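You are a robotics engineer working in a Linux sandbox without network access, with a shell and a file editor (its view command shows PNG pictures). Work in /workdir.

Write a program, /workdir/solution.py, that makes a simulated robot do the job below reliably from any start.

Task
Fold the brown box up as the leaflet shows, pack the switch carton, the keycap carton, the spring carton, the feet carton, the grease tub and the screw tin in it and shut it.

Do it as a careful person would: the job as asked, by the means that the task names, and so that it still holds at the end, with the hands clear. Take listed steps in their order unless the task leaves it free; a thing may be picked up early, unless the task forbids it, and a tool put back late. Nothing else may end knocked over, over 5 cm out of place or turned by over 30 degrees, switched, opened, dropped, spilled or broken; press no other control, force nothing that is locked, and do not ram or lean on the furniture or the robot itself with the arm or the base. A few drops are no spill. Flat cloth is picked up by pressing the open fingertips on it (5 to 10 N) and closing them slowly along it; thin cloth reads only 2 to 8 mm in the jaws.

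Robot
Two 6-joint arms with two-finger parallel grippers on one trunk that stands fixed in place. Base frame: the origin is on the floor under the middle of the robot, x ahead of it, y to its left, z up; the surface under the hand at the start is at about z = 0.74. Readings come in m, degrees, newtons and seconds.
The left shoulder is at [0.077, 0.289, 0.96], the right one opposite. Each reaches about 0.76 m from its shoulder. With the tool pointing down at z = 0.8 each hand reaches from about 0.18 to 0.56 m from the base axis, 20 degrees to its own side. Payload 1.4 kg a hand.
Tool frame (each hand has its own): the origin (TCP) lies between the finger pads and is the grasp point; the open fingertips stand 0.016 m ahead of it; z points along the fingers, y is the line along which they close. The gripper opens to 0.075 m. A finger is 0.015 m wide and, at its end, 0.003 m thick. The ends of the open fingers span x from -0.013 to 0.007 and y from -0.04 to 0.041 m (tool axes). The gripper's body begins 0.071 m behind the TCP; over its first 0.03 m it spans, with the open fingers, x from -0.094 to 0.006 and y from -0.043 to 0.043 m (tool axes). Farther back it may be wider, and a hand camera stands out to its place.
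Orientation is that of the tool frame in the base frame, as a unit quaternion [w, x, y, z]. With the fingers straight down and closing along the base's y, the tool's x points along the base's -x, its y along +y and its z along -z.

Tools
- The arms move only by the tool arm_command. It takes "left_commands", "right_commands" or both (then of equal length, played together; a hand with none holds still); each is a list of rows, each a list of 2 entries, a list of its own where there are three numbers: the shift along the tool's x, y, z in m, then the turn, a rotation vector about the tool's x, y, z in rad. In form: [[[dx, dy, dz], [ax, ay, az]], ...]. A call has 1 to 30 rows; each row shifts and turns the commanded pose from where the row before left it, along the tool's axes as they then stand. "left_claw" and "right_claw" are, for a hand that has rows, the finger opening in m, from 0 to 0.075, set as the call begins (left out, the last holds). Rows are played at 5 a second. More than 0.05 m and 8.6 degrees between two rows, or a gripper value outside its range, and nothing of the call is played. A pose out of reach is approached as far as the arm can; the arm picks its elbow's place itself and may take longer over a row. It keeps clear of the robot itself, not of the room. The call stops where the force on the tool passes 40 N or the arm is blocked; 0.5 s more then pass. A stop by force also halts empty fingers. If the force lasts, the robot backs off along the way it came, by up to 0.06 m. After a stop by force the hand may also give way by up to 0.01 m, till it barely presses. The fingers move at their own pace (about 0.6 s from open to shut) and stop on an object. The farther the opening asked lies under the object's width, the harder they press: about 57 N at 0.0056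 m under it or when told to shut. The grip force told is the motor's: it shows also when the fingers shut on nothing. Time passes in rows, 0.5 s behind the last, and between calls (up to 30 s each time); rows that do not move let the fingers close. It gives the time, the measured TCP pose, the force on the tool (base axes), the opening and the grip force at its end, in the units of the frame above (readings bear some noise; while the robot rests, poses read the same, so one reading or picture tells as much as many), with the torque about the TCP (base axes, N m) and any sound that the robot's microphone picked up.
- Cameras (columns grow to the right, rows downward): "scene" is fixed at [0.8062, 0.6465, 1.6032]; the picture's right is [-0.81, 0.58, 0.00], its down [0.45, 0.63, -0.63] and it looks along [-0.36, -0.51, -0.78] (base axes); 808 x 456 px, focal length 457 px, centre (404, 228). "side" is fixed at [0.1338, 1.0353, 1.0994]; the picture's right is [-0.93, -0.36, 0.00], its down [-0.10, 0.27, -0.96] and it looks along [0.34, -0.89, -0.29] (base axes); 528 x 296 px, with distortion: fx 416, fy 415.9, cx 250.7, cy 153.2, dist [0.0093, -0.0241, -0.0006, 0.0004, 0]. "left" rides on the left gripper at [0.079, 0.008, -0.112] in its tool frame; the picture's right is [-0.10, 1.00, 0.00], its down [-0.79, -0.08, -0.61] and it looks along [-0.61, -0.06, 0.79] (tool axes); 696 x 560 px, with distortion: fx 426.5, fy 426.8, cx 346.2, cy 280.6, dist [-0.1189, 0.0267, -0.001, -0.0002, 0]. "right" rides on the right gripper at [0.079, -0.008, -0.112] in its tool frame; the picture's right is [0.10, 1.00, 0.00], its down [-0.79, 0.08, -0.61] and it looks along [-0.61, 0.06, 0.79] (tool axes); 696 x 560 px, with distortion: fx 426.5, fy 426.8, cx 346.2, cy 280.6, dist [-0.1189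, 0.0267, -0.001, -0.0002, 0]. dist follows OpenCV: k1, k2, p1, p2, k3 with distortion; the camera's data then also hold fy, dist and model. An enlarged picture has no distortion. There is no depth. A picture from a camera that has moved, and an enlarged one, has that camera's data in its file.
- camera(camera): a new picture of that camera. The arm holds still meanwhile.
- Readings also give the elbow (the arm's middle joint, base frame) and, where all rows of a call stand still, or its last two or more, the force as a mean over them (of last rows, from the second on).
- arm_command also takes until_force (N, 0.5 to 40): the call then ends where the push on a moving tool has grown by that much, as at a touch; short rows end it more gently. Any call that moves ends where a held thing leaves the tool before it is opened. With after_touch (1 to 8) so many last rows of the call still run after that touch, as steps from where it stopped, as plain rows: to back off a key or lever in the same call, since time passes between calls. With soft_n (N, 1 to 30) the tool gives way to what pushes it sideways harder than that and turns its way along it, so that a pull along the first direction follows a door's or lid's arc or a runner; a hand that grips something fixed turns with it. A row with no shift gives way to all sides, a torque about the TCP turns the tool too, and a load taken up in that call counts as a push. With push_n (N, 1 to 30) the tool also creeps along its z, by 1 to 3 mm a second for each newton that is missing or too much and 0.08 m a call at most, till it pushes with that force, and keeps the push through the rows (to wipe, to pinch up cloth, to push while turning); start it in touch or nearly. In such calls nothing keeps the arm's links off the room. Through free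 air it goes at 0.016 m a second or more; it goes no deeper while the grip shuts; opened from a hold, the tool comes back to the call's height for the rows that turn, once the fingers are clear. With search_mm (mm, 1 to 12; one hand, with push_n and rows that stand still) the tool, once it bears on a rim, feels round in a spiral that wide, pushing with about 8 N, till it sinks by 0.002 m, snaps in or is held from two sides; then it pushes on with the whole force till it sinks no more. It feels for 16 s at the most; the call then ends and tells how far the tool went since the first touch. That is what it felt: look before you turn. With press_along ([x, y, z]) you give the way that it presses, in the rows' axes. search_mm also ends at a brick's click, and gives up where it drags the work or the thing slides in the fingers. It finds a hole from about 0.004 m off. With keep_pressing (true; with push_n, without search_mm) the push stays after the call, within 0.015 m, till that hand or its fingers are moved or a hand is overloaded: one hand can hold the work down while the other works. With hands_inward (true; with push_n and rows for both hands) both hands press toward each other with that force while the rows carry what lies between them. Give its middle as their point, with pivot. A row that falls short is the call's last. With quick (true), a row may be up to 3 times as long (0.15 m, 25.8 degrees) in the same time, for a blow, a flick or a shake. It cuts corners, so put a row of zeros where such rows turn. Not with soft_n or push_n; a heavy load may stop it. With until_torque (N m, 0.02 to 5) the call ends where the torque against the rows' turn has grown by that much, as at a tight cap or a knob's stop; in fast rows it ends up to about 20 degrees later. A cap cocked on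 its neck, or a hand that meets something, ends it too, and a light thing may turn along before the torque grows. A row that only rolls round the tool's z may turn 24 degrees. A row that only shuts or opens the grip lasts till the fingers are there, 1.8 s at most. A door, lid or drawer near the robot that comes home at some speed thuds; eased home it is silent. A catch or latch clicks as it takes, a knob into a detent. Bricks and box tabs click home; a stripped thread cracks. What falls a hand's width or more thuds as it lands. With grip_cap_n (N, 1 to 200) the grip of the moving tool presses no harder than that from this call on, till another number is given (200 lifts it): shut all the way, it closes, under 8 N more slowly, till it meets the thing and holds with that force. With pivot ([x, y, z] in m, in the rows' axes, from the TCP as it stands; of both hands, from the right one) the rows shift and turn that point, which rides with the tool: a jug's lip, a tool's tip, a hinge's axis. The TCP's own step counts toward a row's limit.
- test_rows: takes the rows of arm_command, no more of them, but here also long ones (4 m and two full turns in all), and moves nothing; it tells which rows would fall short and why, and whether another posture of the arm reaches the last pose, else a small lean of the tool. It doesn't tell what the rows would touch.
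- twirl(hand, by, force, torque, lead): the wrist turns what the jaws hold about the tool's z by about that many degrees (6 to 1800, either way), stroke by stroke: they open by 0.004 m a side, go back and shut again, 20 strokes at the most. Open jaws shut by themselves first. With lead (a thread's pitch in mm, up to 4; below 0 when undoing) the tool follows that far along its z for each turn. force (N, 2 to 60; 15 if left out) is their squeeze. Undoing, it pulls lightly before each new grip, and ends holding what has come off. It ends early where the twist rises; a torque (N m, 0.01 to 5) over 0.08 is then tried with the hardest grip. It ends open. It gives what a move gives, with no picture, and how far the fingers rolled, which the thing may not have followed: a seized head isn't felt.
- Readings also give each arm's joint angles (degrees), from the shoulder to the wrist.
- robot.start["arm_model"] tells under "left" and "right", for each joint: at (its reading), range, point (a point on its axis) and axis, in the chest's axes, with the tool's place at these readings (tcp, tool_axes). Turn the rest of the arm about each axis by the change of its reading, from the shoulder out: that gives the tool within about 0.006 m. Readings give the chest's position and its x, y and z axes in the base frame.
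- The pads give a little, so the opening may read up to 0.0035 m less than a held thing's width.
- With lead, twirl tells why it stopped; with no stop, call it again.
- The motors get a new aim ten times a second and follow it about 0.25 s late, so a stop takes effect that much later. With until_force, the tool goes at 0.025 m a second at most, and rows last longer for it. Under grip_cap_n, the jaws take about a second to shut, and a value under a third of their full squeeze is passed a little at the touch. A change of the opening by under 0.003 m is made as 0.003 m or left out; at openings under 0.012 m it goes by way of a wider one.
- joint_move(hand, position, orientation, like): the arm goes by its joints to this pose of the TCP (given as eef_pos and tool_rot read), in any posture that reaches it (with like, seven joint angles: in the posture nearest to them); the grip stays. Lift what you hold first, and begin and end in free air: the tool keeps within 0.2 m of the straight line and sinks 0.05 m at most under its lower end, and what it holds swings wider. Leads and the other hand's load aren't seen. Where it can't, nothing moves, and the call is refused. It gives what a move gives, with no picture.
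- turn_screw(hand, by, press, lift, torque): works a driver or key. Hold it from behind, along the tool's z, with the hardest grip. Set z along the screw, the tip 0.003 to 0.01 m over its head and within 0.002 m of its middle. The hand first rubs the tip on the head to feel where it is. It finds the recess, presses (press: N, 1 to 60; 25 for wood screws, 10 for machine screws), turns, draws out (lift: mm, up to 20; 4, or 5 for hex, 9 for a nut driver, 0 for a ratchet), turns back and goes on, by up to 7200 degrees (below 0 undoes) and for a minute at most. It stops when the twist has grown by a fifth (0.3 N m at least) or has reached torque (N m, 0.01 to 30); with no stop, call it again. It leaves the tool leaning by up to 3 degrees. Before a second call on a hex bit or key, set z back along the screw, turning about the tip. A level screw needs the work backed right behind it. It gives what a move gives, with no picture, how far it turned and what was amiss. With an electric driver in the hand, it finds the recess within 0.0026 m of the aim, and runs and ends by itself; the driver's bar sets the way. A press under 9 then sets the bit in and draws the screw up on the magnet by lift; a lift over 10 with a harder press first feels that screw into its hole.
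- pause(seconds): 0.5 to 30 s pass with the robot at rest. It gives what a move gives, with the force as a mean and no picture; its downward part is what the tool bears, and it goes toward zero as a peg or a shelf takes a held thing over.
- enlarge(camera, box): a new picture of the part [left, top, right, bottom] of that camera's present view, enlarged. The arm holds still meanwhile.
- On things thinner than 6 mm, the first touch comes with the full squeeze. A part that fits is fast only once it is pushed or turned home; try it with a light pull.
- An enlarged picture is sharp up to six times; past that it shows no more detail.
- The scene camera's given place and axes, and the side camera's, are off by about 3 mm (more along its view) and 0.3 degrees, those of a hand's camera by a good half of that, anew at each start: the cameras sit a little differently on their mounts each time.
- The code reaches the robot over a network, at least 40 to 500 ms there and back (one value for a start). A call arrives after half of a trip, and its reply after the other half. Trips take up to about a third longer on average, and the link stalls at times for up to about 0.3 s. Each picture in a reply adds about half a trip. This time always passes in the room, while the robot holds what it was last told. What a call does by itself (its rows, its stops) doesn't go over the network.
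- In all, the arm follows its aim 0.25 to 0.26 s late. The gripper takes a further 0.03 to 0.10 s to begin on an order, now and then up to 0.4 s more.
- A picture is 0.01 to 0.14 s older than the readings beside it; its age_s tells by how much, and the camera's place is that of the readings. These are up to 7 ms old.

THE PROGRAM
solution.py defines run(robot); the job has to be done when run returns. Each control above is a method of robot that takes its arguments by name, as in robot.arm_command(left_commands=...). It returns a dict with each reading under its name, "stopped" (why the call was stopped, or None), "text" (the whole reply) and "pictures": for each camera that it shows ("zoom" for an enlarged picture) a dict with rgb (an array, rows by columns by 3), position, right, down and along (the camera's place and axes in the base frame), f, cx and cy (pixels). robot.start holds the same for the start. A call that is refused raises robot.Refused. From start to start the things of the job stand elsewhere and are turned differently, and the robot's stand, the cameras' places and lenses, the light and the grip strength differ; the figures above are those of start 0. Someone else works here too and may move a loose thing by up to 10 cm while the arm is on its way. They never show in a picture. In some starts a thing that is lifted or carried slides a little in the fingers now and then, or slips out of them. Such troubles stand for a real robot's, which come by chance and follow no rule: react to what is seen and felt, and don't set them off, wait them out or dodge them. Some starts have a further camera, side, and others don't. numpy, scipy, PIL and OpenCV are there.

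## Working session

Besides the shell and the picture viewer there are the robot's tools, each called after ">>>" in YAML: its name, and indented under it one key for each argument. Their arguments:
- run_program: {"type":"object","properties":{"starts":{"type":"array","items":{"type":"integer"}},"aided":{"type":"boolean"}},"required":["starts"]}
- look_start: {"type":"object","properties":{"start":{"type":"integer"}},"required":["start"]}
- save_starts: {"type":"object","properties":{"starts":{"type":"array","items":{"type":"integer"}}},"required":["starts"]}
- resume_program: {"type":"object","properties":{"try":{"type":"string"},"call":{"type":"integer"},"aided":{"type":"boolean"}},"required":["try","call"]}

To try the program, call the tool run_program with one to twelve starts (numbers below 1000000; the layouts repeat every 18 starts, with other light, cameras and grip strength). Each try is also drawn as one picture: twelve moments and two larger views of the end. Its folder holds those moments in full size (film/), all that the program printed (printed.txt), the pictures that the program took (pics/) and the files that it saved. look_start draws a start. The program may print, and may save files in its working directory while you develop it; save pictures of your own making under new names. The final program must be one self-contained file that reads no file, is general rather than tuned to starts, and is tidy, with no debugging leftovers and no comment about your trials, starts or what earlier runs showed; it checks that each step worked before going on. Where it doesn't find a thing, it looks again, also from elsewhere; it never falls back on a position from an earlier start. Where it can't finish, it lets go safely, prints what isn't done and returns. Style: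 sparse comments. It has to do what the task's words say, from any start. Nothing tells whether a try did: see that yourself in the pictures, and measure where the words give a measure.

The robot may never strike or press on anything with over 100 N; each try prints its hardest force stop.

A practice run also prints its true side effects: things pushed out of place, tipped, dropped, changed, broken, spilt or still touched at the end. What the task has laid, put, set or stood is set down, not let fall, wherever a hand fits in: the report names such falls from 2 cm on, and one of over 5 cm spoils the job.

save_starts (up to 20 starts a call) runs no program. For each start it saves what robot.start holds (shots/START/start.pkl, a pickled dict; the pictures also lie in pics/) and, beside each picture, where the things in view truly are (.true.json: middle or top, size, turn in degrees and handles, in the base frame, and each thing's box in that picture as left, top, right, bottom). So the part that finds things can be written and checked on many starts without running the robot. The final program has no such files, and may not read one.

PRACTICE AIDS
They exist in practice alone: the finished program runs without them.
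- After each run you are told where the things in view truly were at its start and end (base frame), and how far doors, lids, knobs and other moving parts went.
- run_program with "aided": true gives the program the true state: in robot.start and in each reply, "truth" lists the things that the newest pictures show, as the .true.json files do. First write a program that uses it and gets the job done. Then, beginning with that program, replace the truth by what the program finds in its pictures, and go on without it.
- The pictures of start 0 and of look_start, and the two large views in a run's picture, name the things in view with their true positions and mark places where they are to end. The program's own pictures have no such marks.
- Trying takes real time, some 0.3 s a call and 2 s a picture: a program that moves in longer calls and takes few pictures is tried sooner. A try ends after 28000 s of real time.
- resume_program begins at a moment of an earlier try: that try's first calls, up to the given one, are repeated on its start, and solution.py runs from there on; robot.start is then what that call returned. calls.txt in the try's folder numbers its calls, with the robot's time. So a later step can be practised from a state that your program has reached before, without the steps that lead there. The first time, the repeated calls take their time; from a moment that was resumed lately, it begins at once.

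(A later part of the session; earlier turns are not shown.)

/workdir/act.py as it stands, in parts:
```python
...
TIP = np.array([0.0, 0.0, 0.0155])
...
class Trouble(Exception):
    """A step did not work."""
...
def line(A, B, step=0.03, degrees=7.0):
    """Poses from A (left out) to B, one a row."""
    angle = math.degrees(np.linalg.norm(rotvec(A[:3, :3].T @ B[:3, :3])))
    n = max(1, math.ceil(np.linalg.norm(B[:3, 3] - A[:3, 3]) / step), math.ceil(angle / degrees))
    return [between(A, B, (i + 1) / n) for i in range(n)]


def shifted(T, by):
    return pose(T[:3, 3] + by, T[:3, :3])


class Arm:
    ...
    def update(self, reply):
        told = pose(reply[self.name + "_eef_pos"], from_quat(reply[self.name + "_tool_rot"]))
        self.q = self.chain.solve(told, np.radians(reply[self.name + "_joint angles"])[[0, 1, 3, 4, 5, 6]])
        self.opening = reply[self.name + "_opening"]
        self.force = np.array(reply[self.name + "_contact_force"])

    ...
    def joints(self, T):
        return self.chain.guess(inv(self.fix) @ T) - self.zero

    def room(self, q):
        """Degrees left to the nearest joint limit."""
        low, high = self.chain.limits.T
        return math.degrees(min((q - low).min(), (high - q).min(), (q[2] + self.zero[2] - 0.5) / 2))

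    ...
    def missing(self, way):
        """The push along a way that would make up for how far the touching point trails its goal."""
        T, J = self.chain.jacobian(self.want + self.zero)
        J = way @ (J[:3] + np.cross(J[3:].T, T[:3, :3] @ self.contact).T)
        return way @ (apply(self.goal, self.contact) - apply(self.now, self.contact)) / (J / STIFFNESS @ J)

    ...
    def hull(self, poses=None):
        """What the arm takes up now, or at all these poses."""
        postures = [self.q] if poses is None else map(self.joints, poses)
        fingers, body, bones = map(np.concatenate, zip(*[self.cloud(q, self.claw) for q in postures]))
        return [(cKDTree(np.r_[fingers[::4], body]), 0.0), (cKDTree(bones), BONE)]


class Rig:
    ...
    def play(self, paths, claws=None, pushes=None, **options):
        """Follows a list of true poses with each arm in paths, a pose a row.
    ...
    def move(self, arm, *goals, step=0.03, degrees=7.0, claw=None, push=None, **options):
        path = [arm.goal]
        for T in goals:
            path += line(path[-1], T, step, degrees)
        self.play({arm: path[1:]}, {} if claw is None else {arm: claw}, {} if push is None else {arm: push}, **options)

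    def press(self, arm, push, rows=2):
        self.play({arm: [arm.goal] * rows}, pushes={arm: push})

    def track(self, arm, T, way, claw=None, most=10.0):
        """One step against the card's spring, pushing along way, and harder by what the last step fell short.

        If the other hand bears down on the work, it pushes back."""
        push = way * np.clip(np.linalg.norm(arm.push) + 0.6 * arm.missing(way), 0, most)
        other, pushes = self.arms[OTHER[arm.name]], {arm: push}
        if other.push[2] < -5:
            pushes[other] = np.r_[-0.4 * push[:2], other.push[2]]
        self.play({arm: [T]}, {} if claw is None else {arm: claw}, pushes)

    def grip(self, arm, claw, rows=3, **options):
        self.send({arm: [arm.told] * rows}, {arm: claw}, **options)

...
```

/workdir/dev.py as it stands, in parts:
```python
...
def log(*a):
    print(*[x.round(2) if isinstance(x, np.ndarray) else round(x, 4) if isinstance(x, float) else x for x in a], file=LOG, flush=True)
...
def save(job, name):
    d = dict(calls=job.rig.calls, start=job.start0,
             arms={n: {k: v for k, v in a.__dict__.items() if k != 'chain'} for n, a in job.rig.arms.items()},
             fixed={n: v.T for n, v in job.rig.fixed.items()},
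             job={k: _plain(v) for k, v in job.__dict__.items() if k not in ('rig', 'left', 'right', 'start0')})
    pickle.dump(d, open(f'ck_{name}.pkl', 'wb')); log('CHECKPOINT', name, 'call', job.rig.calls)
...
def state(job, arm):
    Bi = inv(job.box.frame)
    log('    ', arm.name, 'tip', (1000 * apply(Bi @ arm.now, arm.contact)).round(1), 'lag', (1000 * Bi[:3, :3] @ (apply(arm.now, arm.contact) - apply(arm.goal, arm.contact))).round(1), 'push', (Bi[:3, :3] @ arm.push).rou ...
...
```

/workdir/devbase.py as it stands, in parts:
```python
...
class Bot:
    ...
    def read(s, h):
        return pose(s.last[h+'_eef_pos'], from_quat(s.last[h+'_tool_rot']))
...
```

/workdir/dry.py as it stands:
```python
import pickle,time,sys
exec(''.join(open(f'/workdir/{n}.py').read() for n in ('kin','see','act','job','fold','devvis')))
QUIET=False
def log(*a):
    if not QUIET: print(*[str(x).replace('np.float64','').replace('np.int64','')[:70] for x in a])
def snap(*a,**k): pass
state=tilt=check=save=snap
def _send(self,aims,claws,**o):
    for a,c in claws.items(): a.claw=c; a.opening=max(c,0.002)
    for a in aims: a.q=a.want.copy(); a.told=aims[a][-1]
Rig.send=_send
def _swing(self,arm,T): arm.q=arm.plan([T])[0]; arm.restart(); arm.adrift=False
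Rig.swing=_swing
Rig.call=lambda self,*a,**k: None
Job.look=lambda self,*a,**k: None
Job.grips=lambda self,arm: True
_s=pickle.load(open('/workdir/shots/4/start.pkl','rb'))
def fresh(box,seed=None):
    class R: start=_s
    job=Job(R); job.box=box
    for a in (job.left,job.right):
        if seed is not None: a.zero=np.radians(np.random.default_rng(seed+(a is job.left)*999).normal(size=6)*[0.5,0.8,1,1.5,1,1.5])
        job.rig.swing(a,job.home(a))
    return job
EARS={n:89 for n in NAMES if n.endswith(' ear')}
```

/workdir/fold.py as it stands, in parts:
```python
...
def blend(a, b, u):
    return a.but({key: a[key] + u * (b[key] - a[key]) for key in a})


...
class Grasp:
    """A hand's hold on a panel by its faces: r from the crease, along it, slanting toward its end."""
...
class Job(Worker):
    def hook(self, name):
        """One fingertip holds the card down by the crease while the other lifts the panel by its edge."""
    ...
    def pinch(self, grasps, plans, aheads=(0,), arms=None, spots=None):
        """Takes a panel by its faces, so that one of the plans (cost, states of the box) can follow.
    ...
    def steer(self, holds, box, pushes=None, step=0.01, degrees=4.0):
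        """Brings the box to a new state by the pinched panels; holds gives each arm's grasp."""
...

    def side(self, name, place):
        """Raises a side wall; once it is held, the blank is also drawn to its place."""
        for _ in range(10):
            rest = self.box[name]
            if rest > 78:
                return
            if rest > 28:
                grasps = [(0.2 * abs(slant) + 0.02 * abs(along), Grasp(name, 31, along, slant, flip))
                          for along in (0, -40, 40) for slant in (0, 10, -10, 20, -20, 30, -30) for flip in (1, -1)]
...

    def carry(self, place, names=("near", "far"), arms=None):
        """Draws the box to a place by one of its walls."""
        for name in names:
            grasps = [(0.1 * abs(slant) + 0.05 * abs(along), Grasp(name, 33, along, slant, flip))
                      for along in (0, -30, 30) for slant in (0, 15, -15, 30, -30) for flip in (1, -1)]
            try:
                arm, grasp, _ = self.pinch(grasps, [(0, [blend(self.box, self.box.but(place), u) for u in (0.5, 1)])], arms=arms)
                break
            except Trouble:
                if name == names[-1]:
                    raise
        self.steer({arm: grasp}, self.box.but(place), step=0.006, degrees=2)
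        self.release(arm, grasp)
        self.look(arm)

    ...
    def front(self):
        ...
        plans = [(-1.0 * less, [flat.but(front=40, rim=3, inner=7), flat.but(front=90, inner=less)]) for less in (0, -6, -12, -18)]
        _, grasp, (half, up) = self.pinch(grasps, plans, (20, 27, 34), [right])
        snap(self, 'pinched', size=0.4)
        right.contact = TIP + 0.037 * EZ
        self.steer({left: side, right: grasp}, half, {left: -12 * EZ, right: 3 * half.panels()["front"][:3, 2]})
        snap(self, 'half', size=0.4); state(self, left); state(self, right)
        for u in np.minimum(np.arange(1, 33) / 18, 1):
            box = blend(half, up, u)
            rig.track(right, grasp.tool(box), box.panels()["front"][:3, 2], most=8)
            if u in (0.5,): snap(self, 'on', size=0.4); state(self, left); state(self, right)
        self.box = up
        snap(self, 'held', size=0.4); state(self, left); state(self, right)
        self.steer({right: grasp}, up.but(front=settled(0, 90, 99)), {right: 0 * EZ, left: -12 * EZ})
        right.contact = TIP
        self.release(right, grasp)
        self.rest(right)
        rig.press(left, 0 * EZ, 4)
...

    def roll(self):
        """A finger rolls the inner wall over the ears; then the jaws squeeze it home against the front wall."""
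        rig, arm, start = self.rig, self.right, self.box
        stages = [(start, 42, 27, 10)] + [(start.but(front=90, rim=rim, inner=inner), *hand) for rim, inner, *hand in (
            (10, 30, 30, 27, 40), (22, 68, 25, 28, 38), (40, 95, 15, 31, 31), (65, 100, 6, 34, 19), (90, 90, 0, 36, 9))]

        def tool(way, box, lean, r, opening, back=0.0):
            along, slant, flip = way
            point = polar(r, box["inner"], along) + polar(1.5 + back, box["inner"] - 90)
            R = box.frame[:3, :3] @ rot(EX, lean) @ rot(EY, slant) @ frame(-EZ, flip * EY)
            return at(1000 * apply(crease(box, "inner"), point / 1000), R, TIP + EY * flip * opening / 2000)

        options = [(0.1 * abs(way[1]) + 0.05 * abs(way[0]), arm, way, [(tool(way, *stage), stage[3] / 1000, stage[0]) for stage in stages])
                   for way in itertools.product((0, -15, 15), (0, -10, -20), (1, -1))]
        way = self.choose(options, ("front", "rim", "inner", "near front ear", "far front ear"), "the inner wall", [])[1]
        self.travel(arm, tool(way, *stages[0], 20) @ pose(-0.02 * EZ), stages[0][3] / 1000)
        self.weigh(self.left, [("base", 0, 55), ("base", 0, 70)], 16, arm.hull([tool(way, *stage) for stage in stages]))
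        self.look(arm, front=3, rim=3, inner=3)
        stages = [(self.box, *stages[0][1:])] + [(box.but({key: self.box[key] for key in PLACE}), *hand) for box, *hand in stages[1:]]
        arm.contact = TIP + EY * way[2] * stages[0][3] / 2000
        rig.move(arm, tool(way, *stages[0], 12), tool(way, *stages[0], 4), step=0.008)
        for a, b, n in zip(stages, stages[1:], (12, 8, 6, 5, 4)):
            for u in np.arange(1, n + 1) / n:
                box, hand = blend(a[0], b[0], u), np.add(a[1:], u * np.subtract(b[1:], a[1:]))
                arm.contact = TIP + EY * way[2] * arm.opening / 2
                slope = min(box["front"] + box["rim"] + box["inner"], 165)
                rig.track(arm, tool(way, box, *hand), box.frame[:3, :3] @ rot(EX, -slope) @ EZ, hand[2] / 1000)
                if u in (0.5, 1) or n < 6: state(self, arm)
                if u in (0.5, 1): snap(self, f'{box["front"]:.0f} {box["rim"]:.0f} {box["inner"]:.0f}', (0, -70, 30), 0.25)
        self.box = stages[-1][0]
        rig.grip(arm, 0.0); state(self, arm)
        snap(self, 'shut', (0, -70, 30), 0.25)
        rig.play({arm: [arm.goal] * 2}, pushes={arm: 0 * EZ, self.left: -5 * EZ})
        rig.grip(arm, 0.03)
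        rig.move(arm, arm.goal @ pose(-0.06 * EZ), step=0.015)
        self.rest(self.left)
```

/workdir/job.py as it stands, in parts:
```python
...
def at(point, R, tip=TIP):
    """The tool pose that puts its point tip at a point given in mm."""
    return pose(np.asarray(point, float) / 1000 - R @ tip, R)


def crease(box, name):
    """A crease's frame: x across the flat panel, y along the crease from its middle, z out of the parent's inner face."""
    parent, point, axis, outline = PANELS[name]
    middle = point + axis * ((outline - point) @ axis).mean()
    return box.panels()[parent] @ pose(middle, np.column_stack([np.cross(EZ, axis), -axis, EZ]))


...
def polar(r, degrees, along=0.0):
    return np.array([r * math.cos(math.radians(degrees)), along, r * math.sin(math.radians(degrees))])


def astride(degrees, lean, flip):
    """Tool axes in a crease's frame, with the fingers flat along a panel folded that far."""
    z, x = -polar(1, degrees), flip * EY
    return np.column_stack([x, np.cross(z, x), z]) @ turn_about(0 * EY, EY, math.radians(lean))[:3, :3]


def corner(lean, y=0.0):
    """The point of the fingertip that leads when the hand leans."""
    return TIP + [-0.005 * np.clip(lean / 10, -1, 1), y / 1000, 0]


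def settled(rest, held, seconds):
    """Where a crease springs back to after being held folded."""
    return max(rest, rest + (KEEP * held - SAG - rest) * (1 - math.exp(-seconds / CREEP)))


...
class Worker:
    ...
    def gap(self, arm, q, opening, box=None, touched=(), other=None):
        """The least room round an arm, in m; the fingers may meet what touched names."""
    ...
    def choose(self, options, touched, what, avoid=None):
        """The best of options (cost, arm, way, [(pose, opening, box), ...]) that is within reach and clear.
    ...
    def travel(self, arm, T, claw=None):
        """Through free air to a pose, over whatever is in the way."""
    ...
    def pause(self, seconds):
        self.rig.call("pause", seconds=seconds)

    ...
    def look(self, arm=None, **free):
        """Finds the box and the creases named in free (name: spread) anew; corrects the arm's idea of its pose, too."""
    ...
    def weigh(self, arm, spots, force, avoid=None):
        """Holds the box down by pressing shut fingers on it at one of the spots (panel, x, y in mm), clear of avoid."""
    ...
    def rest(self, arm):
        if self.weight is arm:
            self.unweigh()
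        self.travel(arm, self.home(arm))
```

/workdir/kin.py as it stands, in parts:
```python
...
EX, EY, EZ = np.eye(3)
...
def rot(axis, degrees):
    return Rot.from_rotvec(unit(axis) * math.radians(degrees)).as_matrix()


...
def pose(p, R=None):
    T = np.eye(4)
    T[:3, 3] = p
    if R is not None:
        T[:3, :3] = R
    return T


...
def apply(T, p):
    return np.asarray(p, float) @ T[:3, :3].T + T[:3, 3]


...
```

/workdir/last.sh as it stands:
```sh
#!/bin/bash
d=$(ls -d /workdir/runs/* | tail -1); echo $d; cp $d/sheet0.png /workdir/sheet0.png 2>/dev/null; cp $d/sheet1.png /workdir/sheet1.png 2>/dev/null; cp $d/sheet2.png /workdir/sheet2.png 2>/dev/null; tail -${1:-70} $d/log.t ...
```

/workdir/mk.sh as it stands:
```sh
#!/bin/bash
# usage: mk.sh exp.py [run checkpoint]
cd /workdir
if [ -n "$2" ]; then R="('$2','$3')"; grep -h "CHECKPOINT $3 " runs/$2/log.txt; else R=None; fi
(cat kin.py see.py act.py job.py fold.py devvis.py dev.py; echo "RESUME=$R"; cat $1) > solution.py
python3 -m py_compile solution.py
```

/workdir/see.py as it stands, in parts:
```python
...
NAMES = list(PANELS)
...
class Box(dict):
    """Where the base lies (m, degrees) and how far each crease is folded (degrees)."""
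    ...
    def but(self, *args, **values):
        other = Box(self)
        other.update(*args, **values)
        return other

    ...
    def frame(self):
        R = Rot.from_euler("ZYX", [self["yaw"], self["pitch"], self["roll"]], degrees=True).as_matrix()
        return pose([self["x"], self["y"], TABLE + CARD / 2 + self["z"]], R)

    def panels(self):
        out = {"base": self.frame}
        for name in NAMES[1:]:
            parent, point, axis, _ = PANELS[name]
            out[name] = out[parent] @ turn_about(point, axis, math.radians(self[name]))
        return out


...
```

View /workdir/sheet0.png

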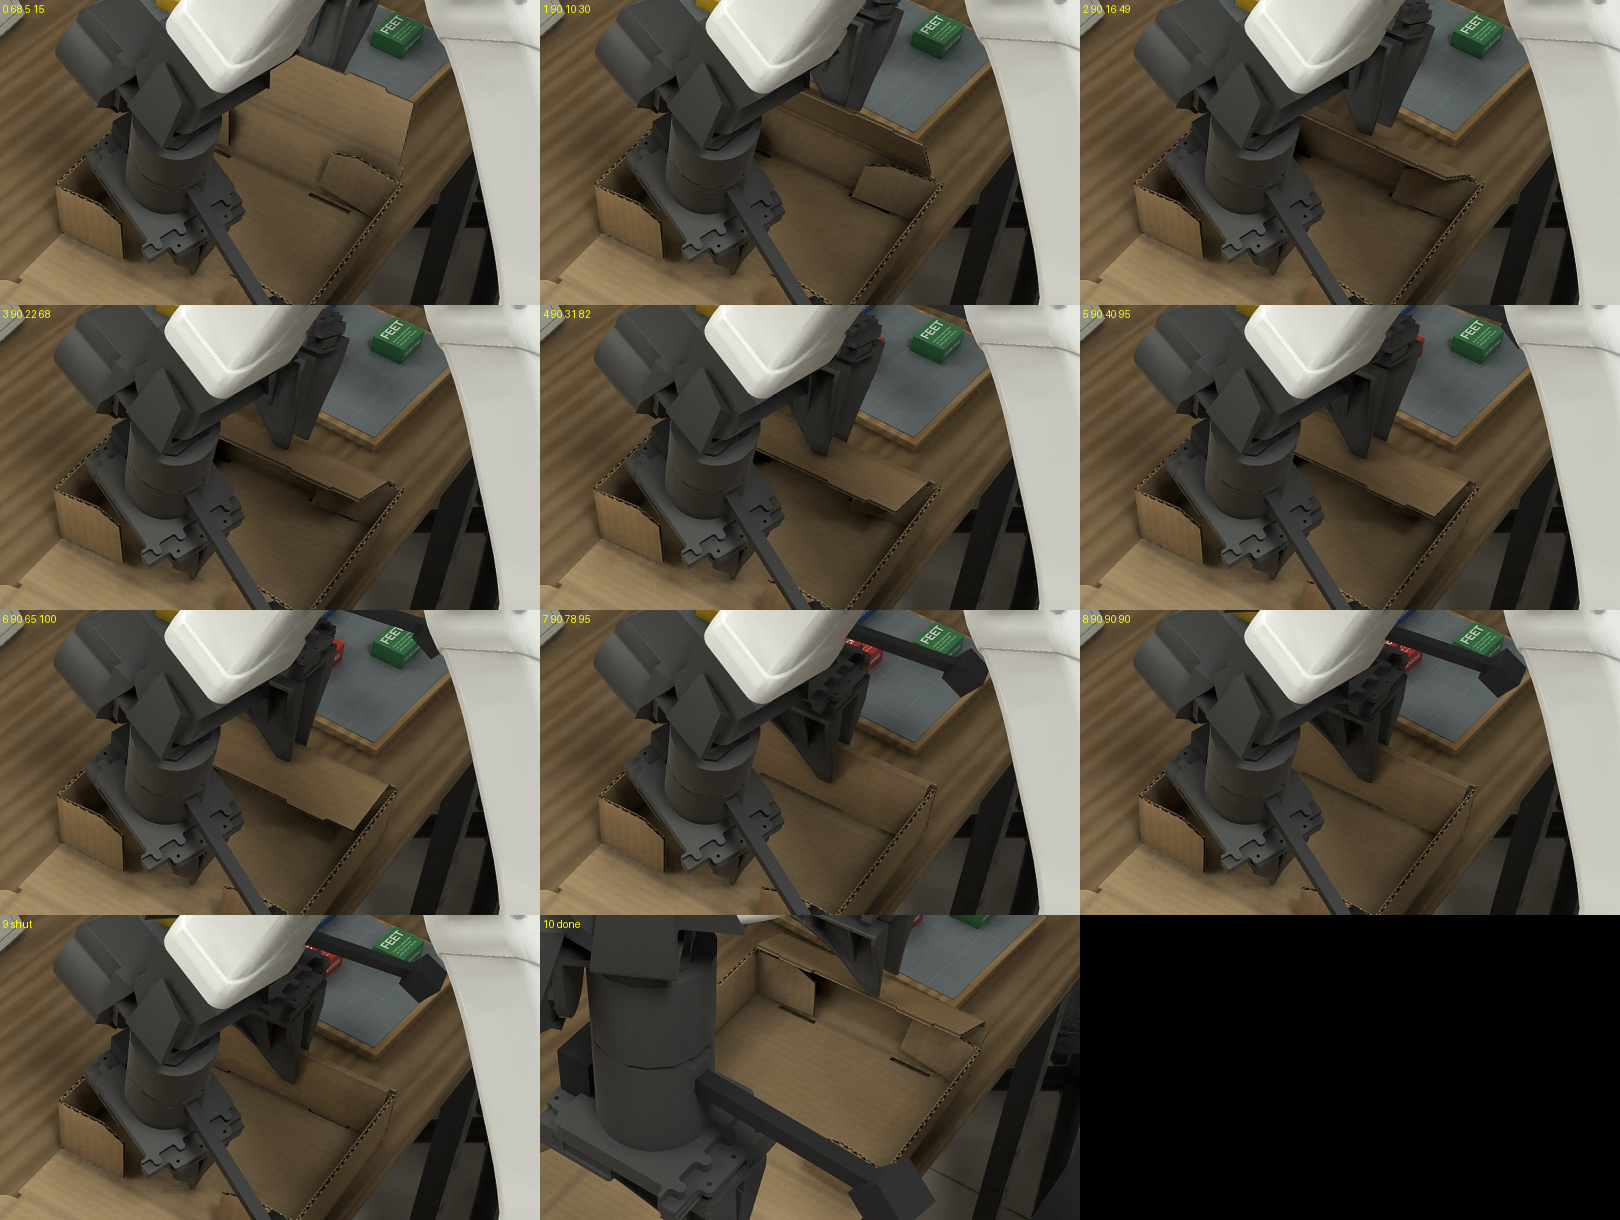

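```bash
cd /workdir && python3 - <<'EOF'
s=open('act.py').read()
a=s.index('    def track('); b=s.index('        other, pushes = ')
s=s[:a]+'''    def track(self, arm, T, ways, claw=None):
        """One step against the card's spring; along each of ways (direction, least, most) the push grows by what was missing.

        If the other hand bears down on the work, it pushes back."""
        push = sum(way * np.clip(way @ arm.push + 0.6 * arm.missing(way), least, most) for way, least, most in ways)
'''+s[b:]
open('act.py','w').write(s)
s=open('fold.py').read()
s=s.replace('box.panels()["front"][:3, 2], most=8)','[(box.panels()["front"][:3, 2], 0, 7)])')
a=s.index('    def roll(')
s=s[:a]+'''    def roll(self):
        """A finger rolls the inner wall over the ears; then the jaws squeeze it home against the front wall."""
        rig, arm = self.rig, self.right

        def stages():
            return [self.box] + [self.box.but(front=90, rim=max(rim, self.box["rim"]), inner=max(inner, self.box["inner"]))
                                 for rim, inner in ((15, 25), (35, 55), (55, 80), (72, 93), (90, 90))]

        def hand(box):
            slope = box["front"] + box["rim"] + box["inner"]
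            return [np.interp(slope, (50, 130, 180, 225, 255, 270), values) for values in (
                (42, 30, 25, 15, 6, 0), (27, 27, 29, 33, 35, 36), (0.01, 0.042, 0.042, 0.035, 0.021, 0.009))]

        def tool(way, box, back=0.0):
            (along, slant, flip), (lean, r, opening) = way, hand(box)
            point = polar(r, box["inner"], along) + polar(1.5 + back, box["inner"] - 90)
            R = box.frame[:3, :3] @ rot(EX, lean) @ rot(EY, slant) @ frame(-EZ, flip * EY)
            return at(1000 * apply(crease(box, "inner"), point / 1000), R, TIP + EY * flip * opening / 2)

        options = [(0.1 * abs(way[1]) + 0.05 * abs(way[0]), arm, way, [(tool(way, box), hand(box)[2], box) for box in stages()])
                   for way in itertools.product((0, -15, 15), (0, -10, -20), (1, -1))]
        way = self.choose(options, ("front", "rim", "inner", "near front ear", "far front ear"), "the inner wall", [])[1]
        self.travel(arm, tool(way, self.box, 20) @ pose(-0.02 * EZ), hand(self.box)[2])
        self.weigh(self.left, [("base", 0, 55), ("base", 0, 70)], 14, arm.hull([tool(way, box) for box in stages()]))
        self.look(arm, front=3, rim=3, inner=3)
        rig.move(arm, tool(way, self.box, 12), tool(way, self.box, 4), step=0.008)
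        ways = [(self.box.frame[:3, 1], 0, 2.5), (EZ, -11, 2)]
        for a, b in zip(stages(), stages()[1:]):
            n = len(line(tool(way, a), tool(way, b), 0.005, 2.5))
            for i in range(n):
                box = blend(a, b, (i + 1) / n)
                arm.contact = TIP + EY * way[2] * arm.opening / 2
                rig.track(arm, tool(way, box), ways, hand(box)[2])
            state(self, arm); snap(self, f'{box["front"]:.0f} {box["rim"]:.0f} {box["inner"]:.0f}', (0, -70, 30), 0.25)
        self.box = box
        rig.grip(arm, 0.0); state(self, arm)
        snap(self, 'shut', (0, -70, 30), 0.25)

    def lock(self):
        rig, arm = self.rig, self.right
        rig.play({arm: [arm.goal] * 2}, pushes={arm: 0 * EZ, self.left: -5 * EZ})
        rig.grip(arm, 0.03)
        snap(self, 'opened', (0, -70, 30), 0.25)
        rig.move(arm, arm.goal @ pose(-0.06 * EZ), step=0.015)
        self.rest(self.left)
'''
open('fold.py','w').write(s)
EOF
cat > e13.py <<'EOF'
def experiment(job):
    job.box.update(front=54,rim=44,inner=60)
    job.roll(); save(job,'squeezed')
    rig,arm=job.rig,job.right
    for c in (0.0045,0.0078):
        rig.grip(arm,c,5); state(job,arm); snap(job,f'claw {c}',(0,-70,30),0.25)
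    job.lock()
    job.pause(3); snap(job,'done',size=0.25); save(job,'locked')
EOF
./mk.sh e13.py 032_start4 rolled
```

```text
CHECKPOINT rolled call 648
```

>>> resume_program:
  try: "032_start4"
  call: 648
  aided: true

```text
start 4: the program ran to its end; ended at 1130 s after 47 calls; force stops 0; side effects: none; picture: runs/033_start4/film.png
truly, at the start (base frame, m): brown box middle [0.457, 0.197, 0.741], turned -11.0 degrees; switch carton middle [0.389, -0.084, 0.762], turned -93.0 degrees; brown box inside top [0.457, 0.199, 0.743], turned -11.0 degrees; keycap carton middle [0.479, -0.169, 0.763], turned -93.0 degrees; spring carton middle [0.579, -0.095, 0.761], turned -93.0 degrees; feet carton middle [0.384, -0.164, 0.761], turned -93.0 degrees; grease tub middle [0.484, -0.089, 0.762], turned -93.0 degrees; screw tin middle [0.574, -0.175, 0.761], turned -93.0 degrees; brown box left front ear middle [0.311, 0.115, 0.741], turned to -0.0 degrees (shut 90.0, open 0.0); brown box left side middle [0.331, 0.221, 0.741], turned to 0.0 degrees (shut 90.0, open 0.0); brown box front wall middle [0.437, 0.091, 0.741], turned to -0.0 degrees (shut 90.0, open 0.0); brown box wall top middle [0.431, 0.061, 0.741], turned to -0.0 degrees (shut 90.0, open 0.0); brown box inner wall middle [0.426, 0.032, 0.741], turned to -0.0 degrees (shut 90.0, open 0.0); brown box left back ear middle [0.351, 0.326, 0.741], turned to 0.0 degrees (shut 90.0, open 0.0); brown box back wall middle [0.477, 0.303, 0.741], turned to -0.0 degrees (shut 90.0, open 0.0); brown box right front ear middle [0.563, 0.068, 0.741], turned to -0.0 degrees (shut 90.0, open 0.0)
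truly, at the end (base frame, m): brown box middle [0.389, 0.123, 0.741], turned 2.0 degrees; switch carton middle [0.437, -0.103, 0.762], turned -95.0 degrees; brown box inside top [0.389, 0.125, 0.743], turned 2.0 degrees; keycap carton middle [0.479, -0.169, 0.763], turned -93.0 degrees; spring carton middle [0.579, -0.095, 0.761], turned -93.0 degrees; feet carton middle [0.384, -0.164, 0.761], turned -93.0 degrees; grease tub middle [0.484, -0.089, 0.762], turned -93.0 degrees; screw tin middle [0.574, -0.175, 0.761], turned -93.0 degrees; brown box inner wall middle [0.391, 0.029, 0.805], turned to 80.4 degrees (shut 90.0, open 0.0); brown box wall top middle [0.392, 0.009, 0.787], turned to 12.0 degrees (shut 90.0, open 0.0); brown box front wall middle [0.391, 0.026, 0.763], turned to 53.5 degrees (shut 90.0, open 0.0); brown box left front ear middle [0.314, 0.042, 0.772], turned to 88.3 degrees (shut 90.0, open 0.0); brown box right front ear middle [0.464, 0.047, 0.769], turned to 89.2 degrees (shut 90.0, open 0.0); brown box left side middle [0.283, 0.12, 0.768], turned to 80.7 degrees (shut 90.0, open 0.0); brown box right side middle [0.491, 0.126, 0.768], turned to 87.8 degrees (shut 90.0, open 0.0); brown box left back ear middle [0.31, 0.199, 0.772], turned to 90.2 degrees (shut 90.0, open 0.0)
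truly, parts that move: brown box left front ear turns from 90 (shut) to 0 (open) degrees: -0 at the start, -0 to 125.7 on the way, 88.3 at the end; brown box left side turns from 90 (shut) to 0 (open) degrees: 0 at the start, 0 to 80.8 on the way, 80.7 at the end; brown box front wall turns from 90 (shut) to 0 (open) degrees: -0 at the start, -0 to 92.9 on the way, 53.5 at the end; brown box wall top turns from 90 (shut) to 0 (open) degrees: -0 at the start, -14 to 82.3 on the way, 12 at the end; brown box inner wall turns from 90 (shut) to 0 (open) degrees: -0 at the start, -0 to 138.7 on the way, 80.4 at the end; brown box left back ear turns from 90 (shut) to 0 (open) degrees: 0 at the start, 0 to 90.3 on the way, 90.2 at the end; brown box back wall turns from 90 (shut) to 0 (open) degrees: -0 at the start, -0 to 0.2 on the way, 0.2 at the end; brown box right front ear turns from 90 (shut) to 0 (open) degrees: -0 at the start, -0 to 121.9 on the way, 89.2 at the end
```

```bash
cd /workdir && ./last.sh 110 190
```

```text
/workdir/runs/033_start4
choose the inner wall right (-15, 0, 1) 1.8 of 9
choose a place to hold the box down left (('base', 0, 55), 25, np.int64(-52), np. -7.5 of 257
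look 654 0.73/170 0.26/80 [ 0.9 -0.   0.9] err 3.2 -9.6 -1.2 front=54/54 rim=44/44 inner=60/60
     right tip [-14.5 -49.4  55.7] lag [ 0.5 -3.3  2.9] push [-0.   1.6 -0.7] F [-0.6 -3.9  3.1] open 39.0 grip 1.7
[0] 90 44 60 | x 0.3886 y 0.1236 yaw 1.7 z 0.741 tilt 0 rim=42 inner=61 front=82 nbe=90 nfe=114 fbe=90 ffe=89
     right tip [-14.4 -50.5  54.9] lag [ 0.6 -3.2  2.7] push [-0.   2.  -1.1] F [-1.7 -3.6  2.8] open 39.0 grip 1.2
[1] 90 44 60 | x 0.3886 y 0.1234 yaw 1.7 z 0.741 tilt 0 rim=42 inner=61 front=83 nbe=90 nfe=115 fbe=90 ffe=89
     right tip [-14.  -47.   49.5] lag [ 1.   3.7 14.6] push [ 0.   2.2 -3.9] F [-1.9 -5.5  8.9] open 36.5 grip 2.3
[2] 90 55 80 | x 0.3886 y 0.1235 yaw 1.7 z 0.741 tilt 0 rim=42 inner=61 front=91 nbe=90 nfe=126 fbe=90 ffe=101
     right tip [-14.4 -53.1  44.5] lag [ 0.6  6.9 22.3] push [  0.    0.5 -11. ] F [-1.9 -6.  18.5] open 27.6 grip 47.6
[3] 90 72 93 | x 0.3886 y 0.1236 yaw 1.7 z 0.741 tilt 0 rim=-7 inner=120 front=91 nbe=90 nfe=113 fbe=90 ffe=104
     right tip [-13.9 -55.2  43. ] lag [ 1.1  9.2 26. ] push [  0.   0. -11.] F [-1.8 -5.2 17.8] open 26.1 grip 53.4
[4] 90 90 90 | x 0.3886 y 0.1236 yaw 1.7 z 0.741 tilt 0 rim=-10 inner=126 front=91 nbe=90 nfe=108 fbe=90 ffe=93
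     right tip [-13.8 -58.   42.2] lag [ 1.2  6.4 25.2] push [  0.   0. -11.] F [-0.  -3.5 19.6] open 20.4 grip 59.8
[5] shut | x 0.3886 y 0.1237 yaw 1.7 z 0.741 tilt 0 rim=-8 inner=133 front=91 nbe=90 nfe=100 fbe=90 ffe=94
CHECKPOINT squeezed call 682
     right tip [-13.8 -59.8  41.6] lag [ 1.2  4.6 24.6] push [  0.   0. -11.] F [ 0.6 -2.5 20.4] open 16.7 grip 59.1
[6] claw 0.0045 | x 0.3886 y 0.1237 yaw 1.7 z 0.741 tilt 0 rim=-6 inner=139 front=91 nbe=90 nfe=96 fbe=90 ffe=91
     right tip [-13.5 -63.2  40.6] lag [ 1.5  1.2 23.6] push [  0.   0. -11.] F [ 0.9 -0.1 18.8] open 10.4 grip 28.2
[7] claw 0.0078 | x 0.3886 y 0.1234 yaw 1.7 z 0.741 tilt 0 rim=24 inner=134 front=90 nbe=90 nfe=90 fbe=90 ffe=90
[8] opened | x 0.3889 y 0.1234 yaw 1.6 z 0.741 tilt 0 inner=111 rim=27 front=86 nfe=89 nbe=90 fbe=90 ffe=89
[9] done | x 0.3887 y 0.1232 yaw 1.6 z 0.741 tilt 0 inner=80 rim=12 front=54 nfe=88 ffe=89 near=81 far=88 nbe=90
CHECKPOINT locked call 695
```

View /workdir/sheet0.png

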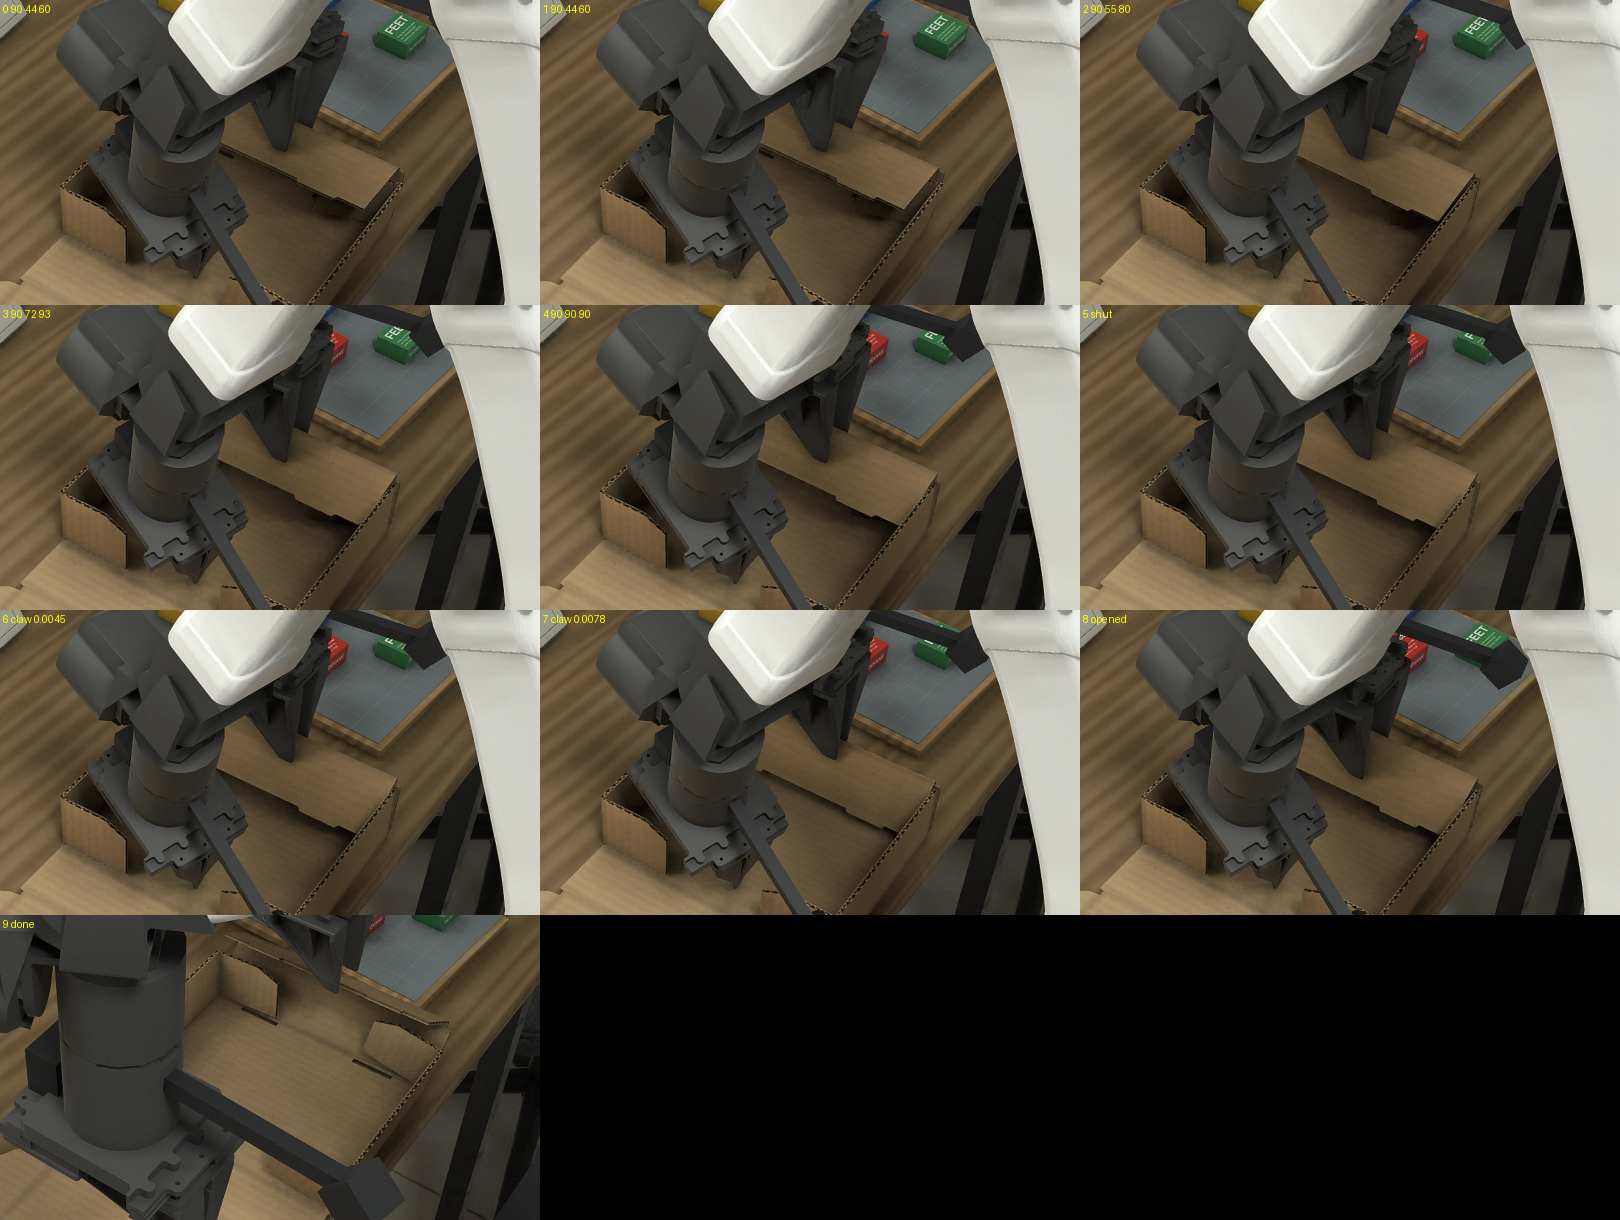

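```bash
cd /workdir && python3 - <<'EOF'
from PIL import Image
ims=[('032',1),('032',2),('032',4),('033',0),('033',2),('033',4)]
M=Image.new('RGB',(1500,800))
for k,(r,i) in enumerate(ims):
    im=Image.open(f'runs/{r}_start4/shot{i}.jpg').crop((420,170,630,338)).resize((500,400),Image.LANCZOS)
    im=im.point(lambda v:min(255,int(255*(v/200)**0.7)))
    M.paste(im,((k%3)*500,(k//3)*400))
M.save('tmp.png')
EOF
```

```text
(no output)
```

View /workdir/tmp.png

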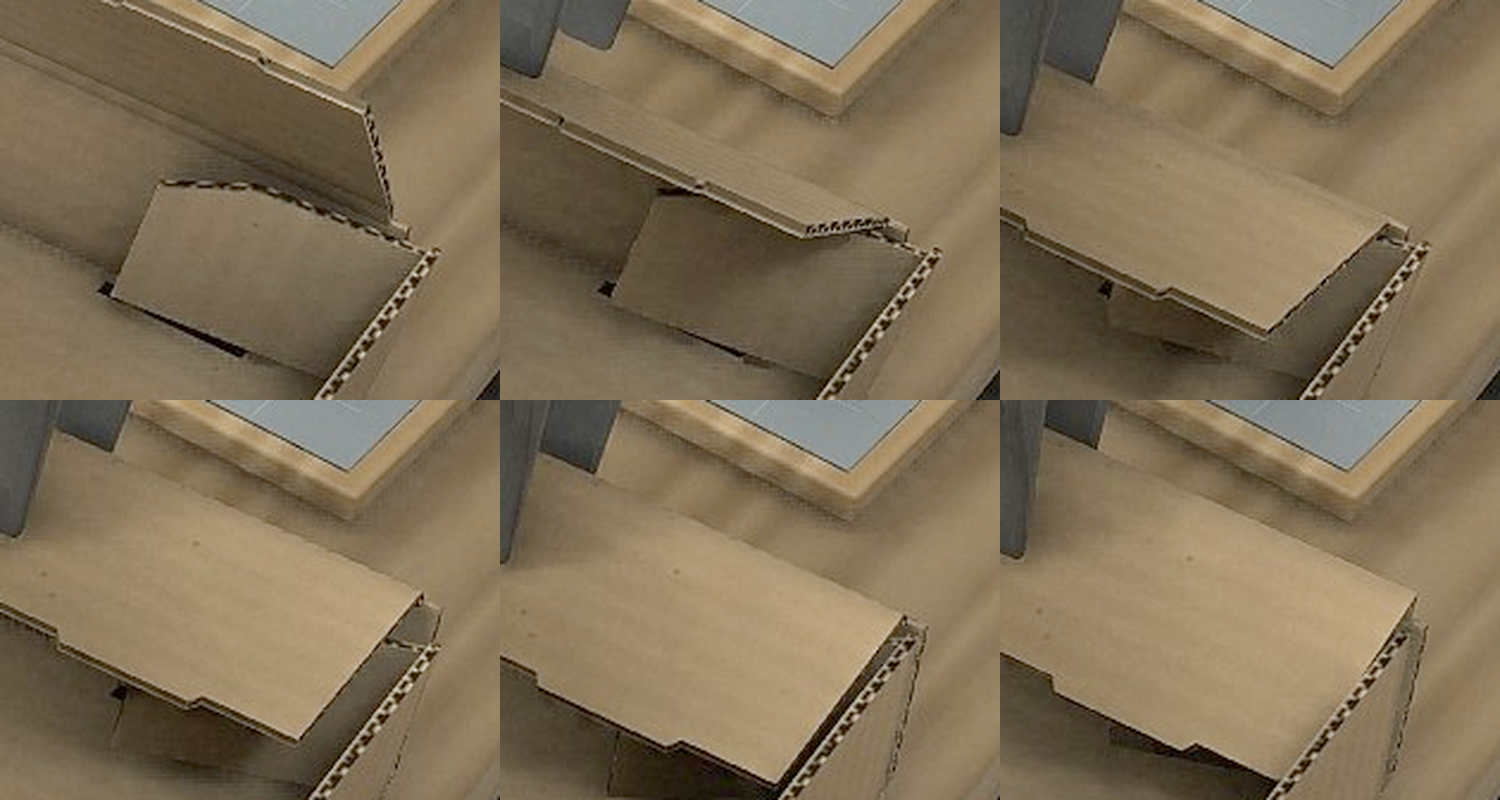

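```bash
cd /workdir && cat > t16.py <<'EOF'
from dry import *
job=fresh(Box(x=0.4,y=0.2)); L=job.left
def best_side(box,name):
    for to in range(159,120,-3):
        for along in (0,-40,40,-60,60):
          for sl in (0,10,-10,20,-20,30,-30,40,-40):
            for flip in (1,-1):
                g=Grasp(name,31,along,sl,flip)
                if all(L.room(L.joints(g.tool(box.but({name:a}))))>3 for a in (to,90,70)):
                    b=box.but({name:to})
                    if job.gap(L,L.joints(g.tool(b)),0.003,b,(name,),[])>0.003: return to,along,sl,flip
for x,y,yaw in [(0.39,0.19,-8),(0.39,0.19,0),(0.39,0.19,10),(0.39,0.19,20),(0.42,0.19,10),(0.42,0.2,20),(0.45,0.2,20),(0.37,0.2,20)]:
    print(x,y,yaw,best_side(Box(x=x,y=y,yaw=yaw),'near'),best_side(Box(x=x,y=y,yaw=yaw,near=90),'far'))
EOF
python3 t16.py
```

```text
0.39 0.19 -8 (141, 40, 20, 1) None
0.39 0.19 0 (141, 0, 20, 1) (141, 0, -20, -1)
0.39 0.19 10 (147, 40, 30, -1) (150, 0, -10, -1)
0.39 0.19 20 (150, 0, 30, -1) (153, 0, 0, -1)
0.42 0.19 10 (144, 0, 40, -1) None
0.42 0.2 20 (147, 0, 30, -1) (150, 0, -10, -1)
0.45 0.2 20 (147, 0, 40, -1) (147, 40, -40, 1)
0.37 0.2 20 (150, 0, 20, -1) (153, 0, 0, -1)
```

```bash
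cd /workdir && python3 - <<'EOF'
s=open('fold.py').read()
a=s.index('    def side('); b=s.index('    def carry(')
s=s[:a]+'''    def crimp(self, arm, grasp, steep, to):
        """Bends a pinched panel of the flat blank over; then the outer fingertip alone presses it on, far past square."""
        rig, name, rest = self.rig, grasp.name, self.box[grasp.name]
        self.steer({arm: grasp}, self.box, {arm: -5 * EZ})
        self.steer({arm: grasp}, self.box.but({name: steep}), degrees=2.5)
        self.pause(5)

        def tool(degrees, lean, opening):
            arm.contact = corner(grasp.flip * grasp.slant, grasp.flip * opening / 2)
            point = polar(grasp.r + 2, degrees, grasp.along) + polar(1.5, degrees - 90)
            return crease(self.box, name) @ at(point, astride(90 + lean, grasp.flip * grasp.slant, grasp.flip), arm.contact)

        rig.press(arm, -7 * EZ)
        for u in np.minimum(np.arange(1, 27) / 8, 1):
            opening = 3 + 26 * min(1.3 * u, 1)
            rig.track(arm, tool(steep + u * (to - steep), (steep - 90) * (1 - u) + 4 * u, opening), [(-EZ, 2, 16)], opening / 1000)
        state(self, arm); snap(self, 'crimp')
        self.pause(5)
        self.box[name] = settled(0, to, 99)
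        rig.play({arm: [tool(degrees, 4, opening) for degrees in np.linspace(to, self.box[name] - 15, 14)]}, pushes={arm: 0 * EZ})
        rig.move(arm, shifted(arm.goal, 0.045 * EZ), step=0.015)

    def side(self, name, place):
        """Raises a side wall; once it is held, the blank is also drawn to its place."""
        for _ in range(10):
            rest = self.box[name]
            if rest > 87.5:
                return
            if rest > 28:
                grasps = [(0.2 * abs(slant) + 0.02 * abs(along), Grasp(name, 31, along, slant, flip))
                          for along in (0, -40, 40) for slant in (0, 10, -10, 20, -20, 30, -30) for flip in (1, -1)]
                upright = self.box.but({name: 90})
                plans = [(0.5 * (135 - to), [upright, upright.but(place), upright.but(place, **{name: to})]) for to in (135, 130, 125)]
                try:
                    arm, grasp, plan = self.pinch(grasps, plans, (5, 15, 25, 32) if rest < 70 else (0,))
                except Trouble as e:
                    log(e)
                else:
                    self.steer({arm: grasp}, plan[0], {arm: -4 * EZ})
                    if place:
                        self.rig.press(arm, 0 * EZ)
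                        self.steer({arm: grasp}, plan[1], step=0.006, degrees=2)
                        self.look()
                    self.crimp(arm, grasp, plan[2][name], 154)
                    self.look(arm, **{name: 6})
                    continue
            self.hook(name)
        raise Trouble(f"the {name} side won't stay up")

'''+s[b:]
s=s.replace('''                                 for rim, inner in ((15, 25), (35, 55), (55, 80), (72, 93), (90, 90))]''','''                                 for rim, inner in ((15, 25), (35, 55), (55, 80), (72, 93), (90, 90))]''')
open('fold.py','w').write(s)
EOF
cat > e13.py <<'EOF'
def experiment(job):
    job.weight=None; job.left.adrift=job.right.adrift=False
    job.side('near',{}); job.box['far']=86; job.side('far',{}); save(job,'sides')
    job.look(**{n:8 for n in NAMES if n.endswith(' ear')}); snap(job,'sides',size=0.35)
EOF
./mk.sh e13.py 026_start4 placed
```

```text
CHECKPOINT placed call 413
```

>>> resume_program:
  try: "026_start4"
  call: 413
  aided: true

```text
start 4: the program ran to its end; ended at 1088 s after 341 calls; force stops 0; side effects: parcel right side is still touched; picture: runs/034_start4/film.png
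truly, at the start (base frame, m): brown box middle [0.457, 0.197, 0.741], turned -11.0 degrees; switch carton middle [0.389, -0.084, 0.762], turned -93.0 degrees; brown box inside top [0.457, 0.199, 0.743], turned -11.0 degrees; keycap carton middle [0.479, -0.169, 0.763], turned -93.0 degrees; spring carton middle [0.579, -0.095, 0.761], turned -93.0 degrees; feet carton middle [0.384, -0.164, 0.761], turned -93.0 degrees; grease tub middle [0.484, -0.089, 0.762], turned -93.0 degrees; screw tin middle [0.574, -0.175, 0.761], turned -93.0 degrees; brown box left front ear middle [0.311, 0.115, 0.741], turned to -0.0 degrees (shut 90.0, open 0.0); brown box left side middle [0.331, 0.221, 0.741], turned to 0.0 degrees (shut 90.0, open 0.0); brown box front wall middle [0.437, 0.091, 0.741], turned to -0.0 degrees (shut 90.0, open 0.0); brown box wall top middle [0.431, 0.061, 0.741], turned to -0.0 degrees (shut 90.0, open 0.0); brown box inner wall middle [0.426, 0.032, 0.741], turned to -0.0 degrees (shut 90.0, open 0.0); brown box left back ear middle [0.351, 0.326, 0.741], turned to 0.0 degrees (shut 90.0, open 0.0); brown box back wall middle [0.477, 0.303, 0.741], turned to -0.0 degrees (shut 90.0, open 0.0); brown box right front ear middle [0.563, 0.068, 0.741], turned to -0.0 degrees (shut 90.0, open 0.0)
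truly, at the end (base frame, m): brown box middle [0.271, 0.235, 0.74], turned -1.0 degrees; switch carton middle [0.389, -0.084, 0.762], turned -93.0 degrees; brown box inside top [0.271, 0.236, 0.741], turned -1.0 degrees; keycap carton middle [0.479, -0.169, 0.763], turned -93.0 degrees; spring carton middle [0.579, -0.095, 0.761], turned -93.0 degrees; feet carton middle [0.384, -0.164, 0.761], turned -93.0 degrees; grease tub middle [0.484, -0.089, 0.762], turned -93.0 degrees; screw tin middle [0.574, -0.175, 0.761], turned -93.0 degrees; brown box right side middle [0.362, 0.233, 0.807], turned to 71.3 degrees (shut 90.0, open 0.0); brown box right front ear middle [0.366, 0.126, 0.807], turned to -10.5 degrees (shut 90.0, open 0.0); brown box right back ear middle [0.369, 0.34, 0.808], turned to -10.7 degrees (shut 90.0, open 0.0); brown box front wall middle [0.27, 0.126, 0.739], turned to 0.0 degrees (shut 90.0, open 0.0); brown box back wall middle [0.273, 0.343, 0.741], turned to -0.0 degrees (shut 90.0, open 0.0); brown box wall top middle [0.269, 0.097, 0.739], turned to 0.0 degrees (shut 90.0, open 0.0); brown box inner wall middle [0.269, 0.067, 0.739], turned to 0.0 degrees (shut 90.0, open 0.0); brown box right lid wing middle [0.383, 0.447, 0.788], turned to 0.2 degrees (shut 90.0, open 0.0)
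truly, parts that move: brown box left front ear turns from 90 (shut) to 0 (open) degrees: -0 at the start, -0.7 to -0 on the way, -0.7 at the end; brown box left side turns from 90 (shut) to 0 (open) degrees: 0 at the start, 0 to 128.4 on the way, 70.2 at the end; brown box front wall turns from 90 (shut) to 0 (open) degrees: -0 at the start, -0 to 0.4 on the way, 0 at the end; brown box wall top turns from 90 (shut) to 0 (open) degrees: -0 at the start, -0.1 to -0 on the way, 0 at the end; brown box inner wall turns from 90 (shut) to 0 (open) degrees: -0 at the start, -0 to -0 on the way, 0 at the end; brown box left back ear turns from 90 (shut) to 0 (open) degrees: 0 at the start, -0.7 to 0 on the way, -0.7 at the end; brown box back wall turns from 90 (shut) to 0 (open) degrees: -0 at the start, -0.5 to 0.1 on the way, -0 at the end; brown box right front ear turns from 90 (shut) to 0 (open) degrees: -0 at the start, -10.8 to -0 on the way, -10.5 at the end
```

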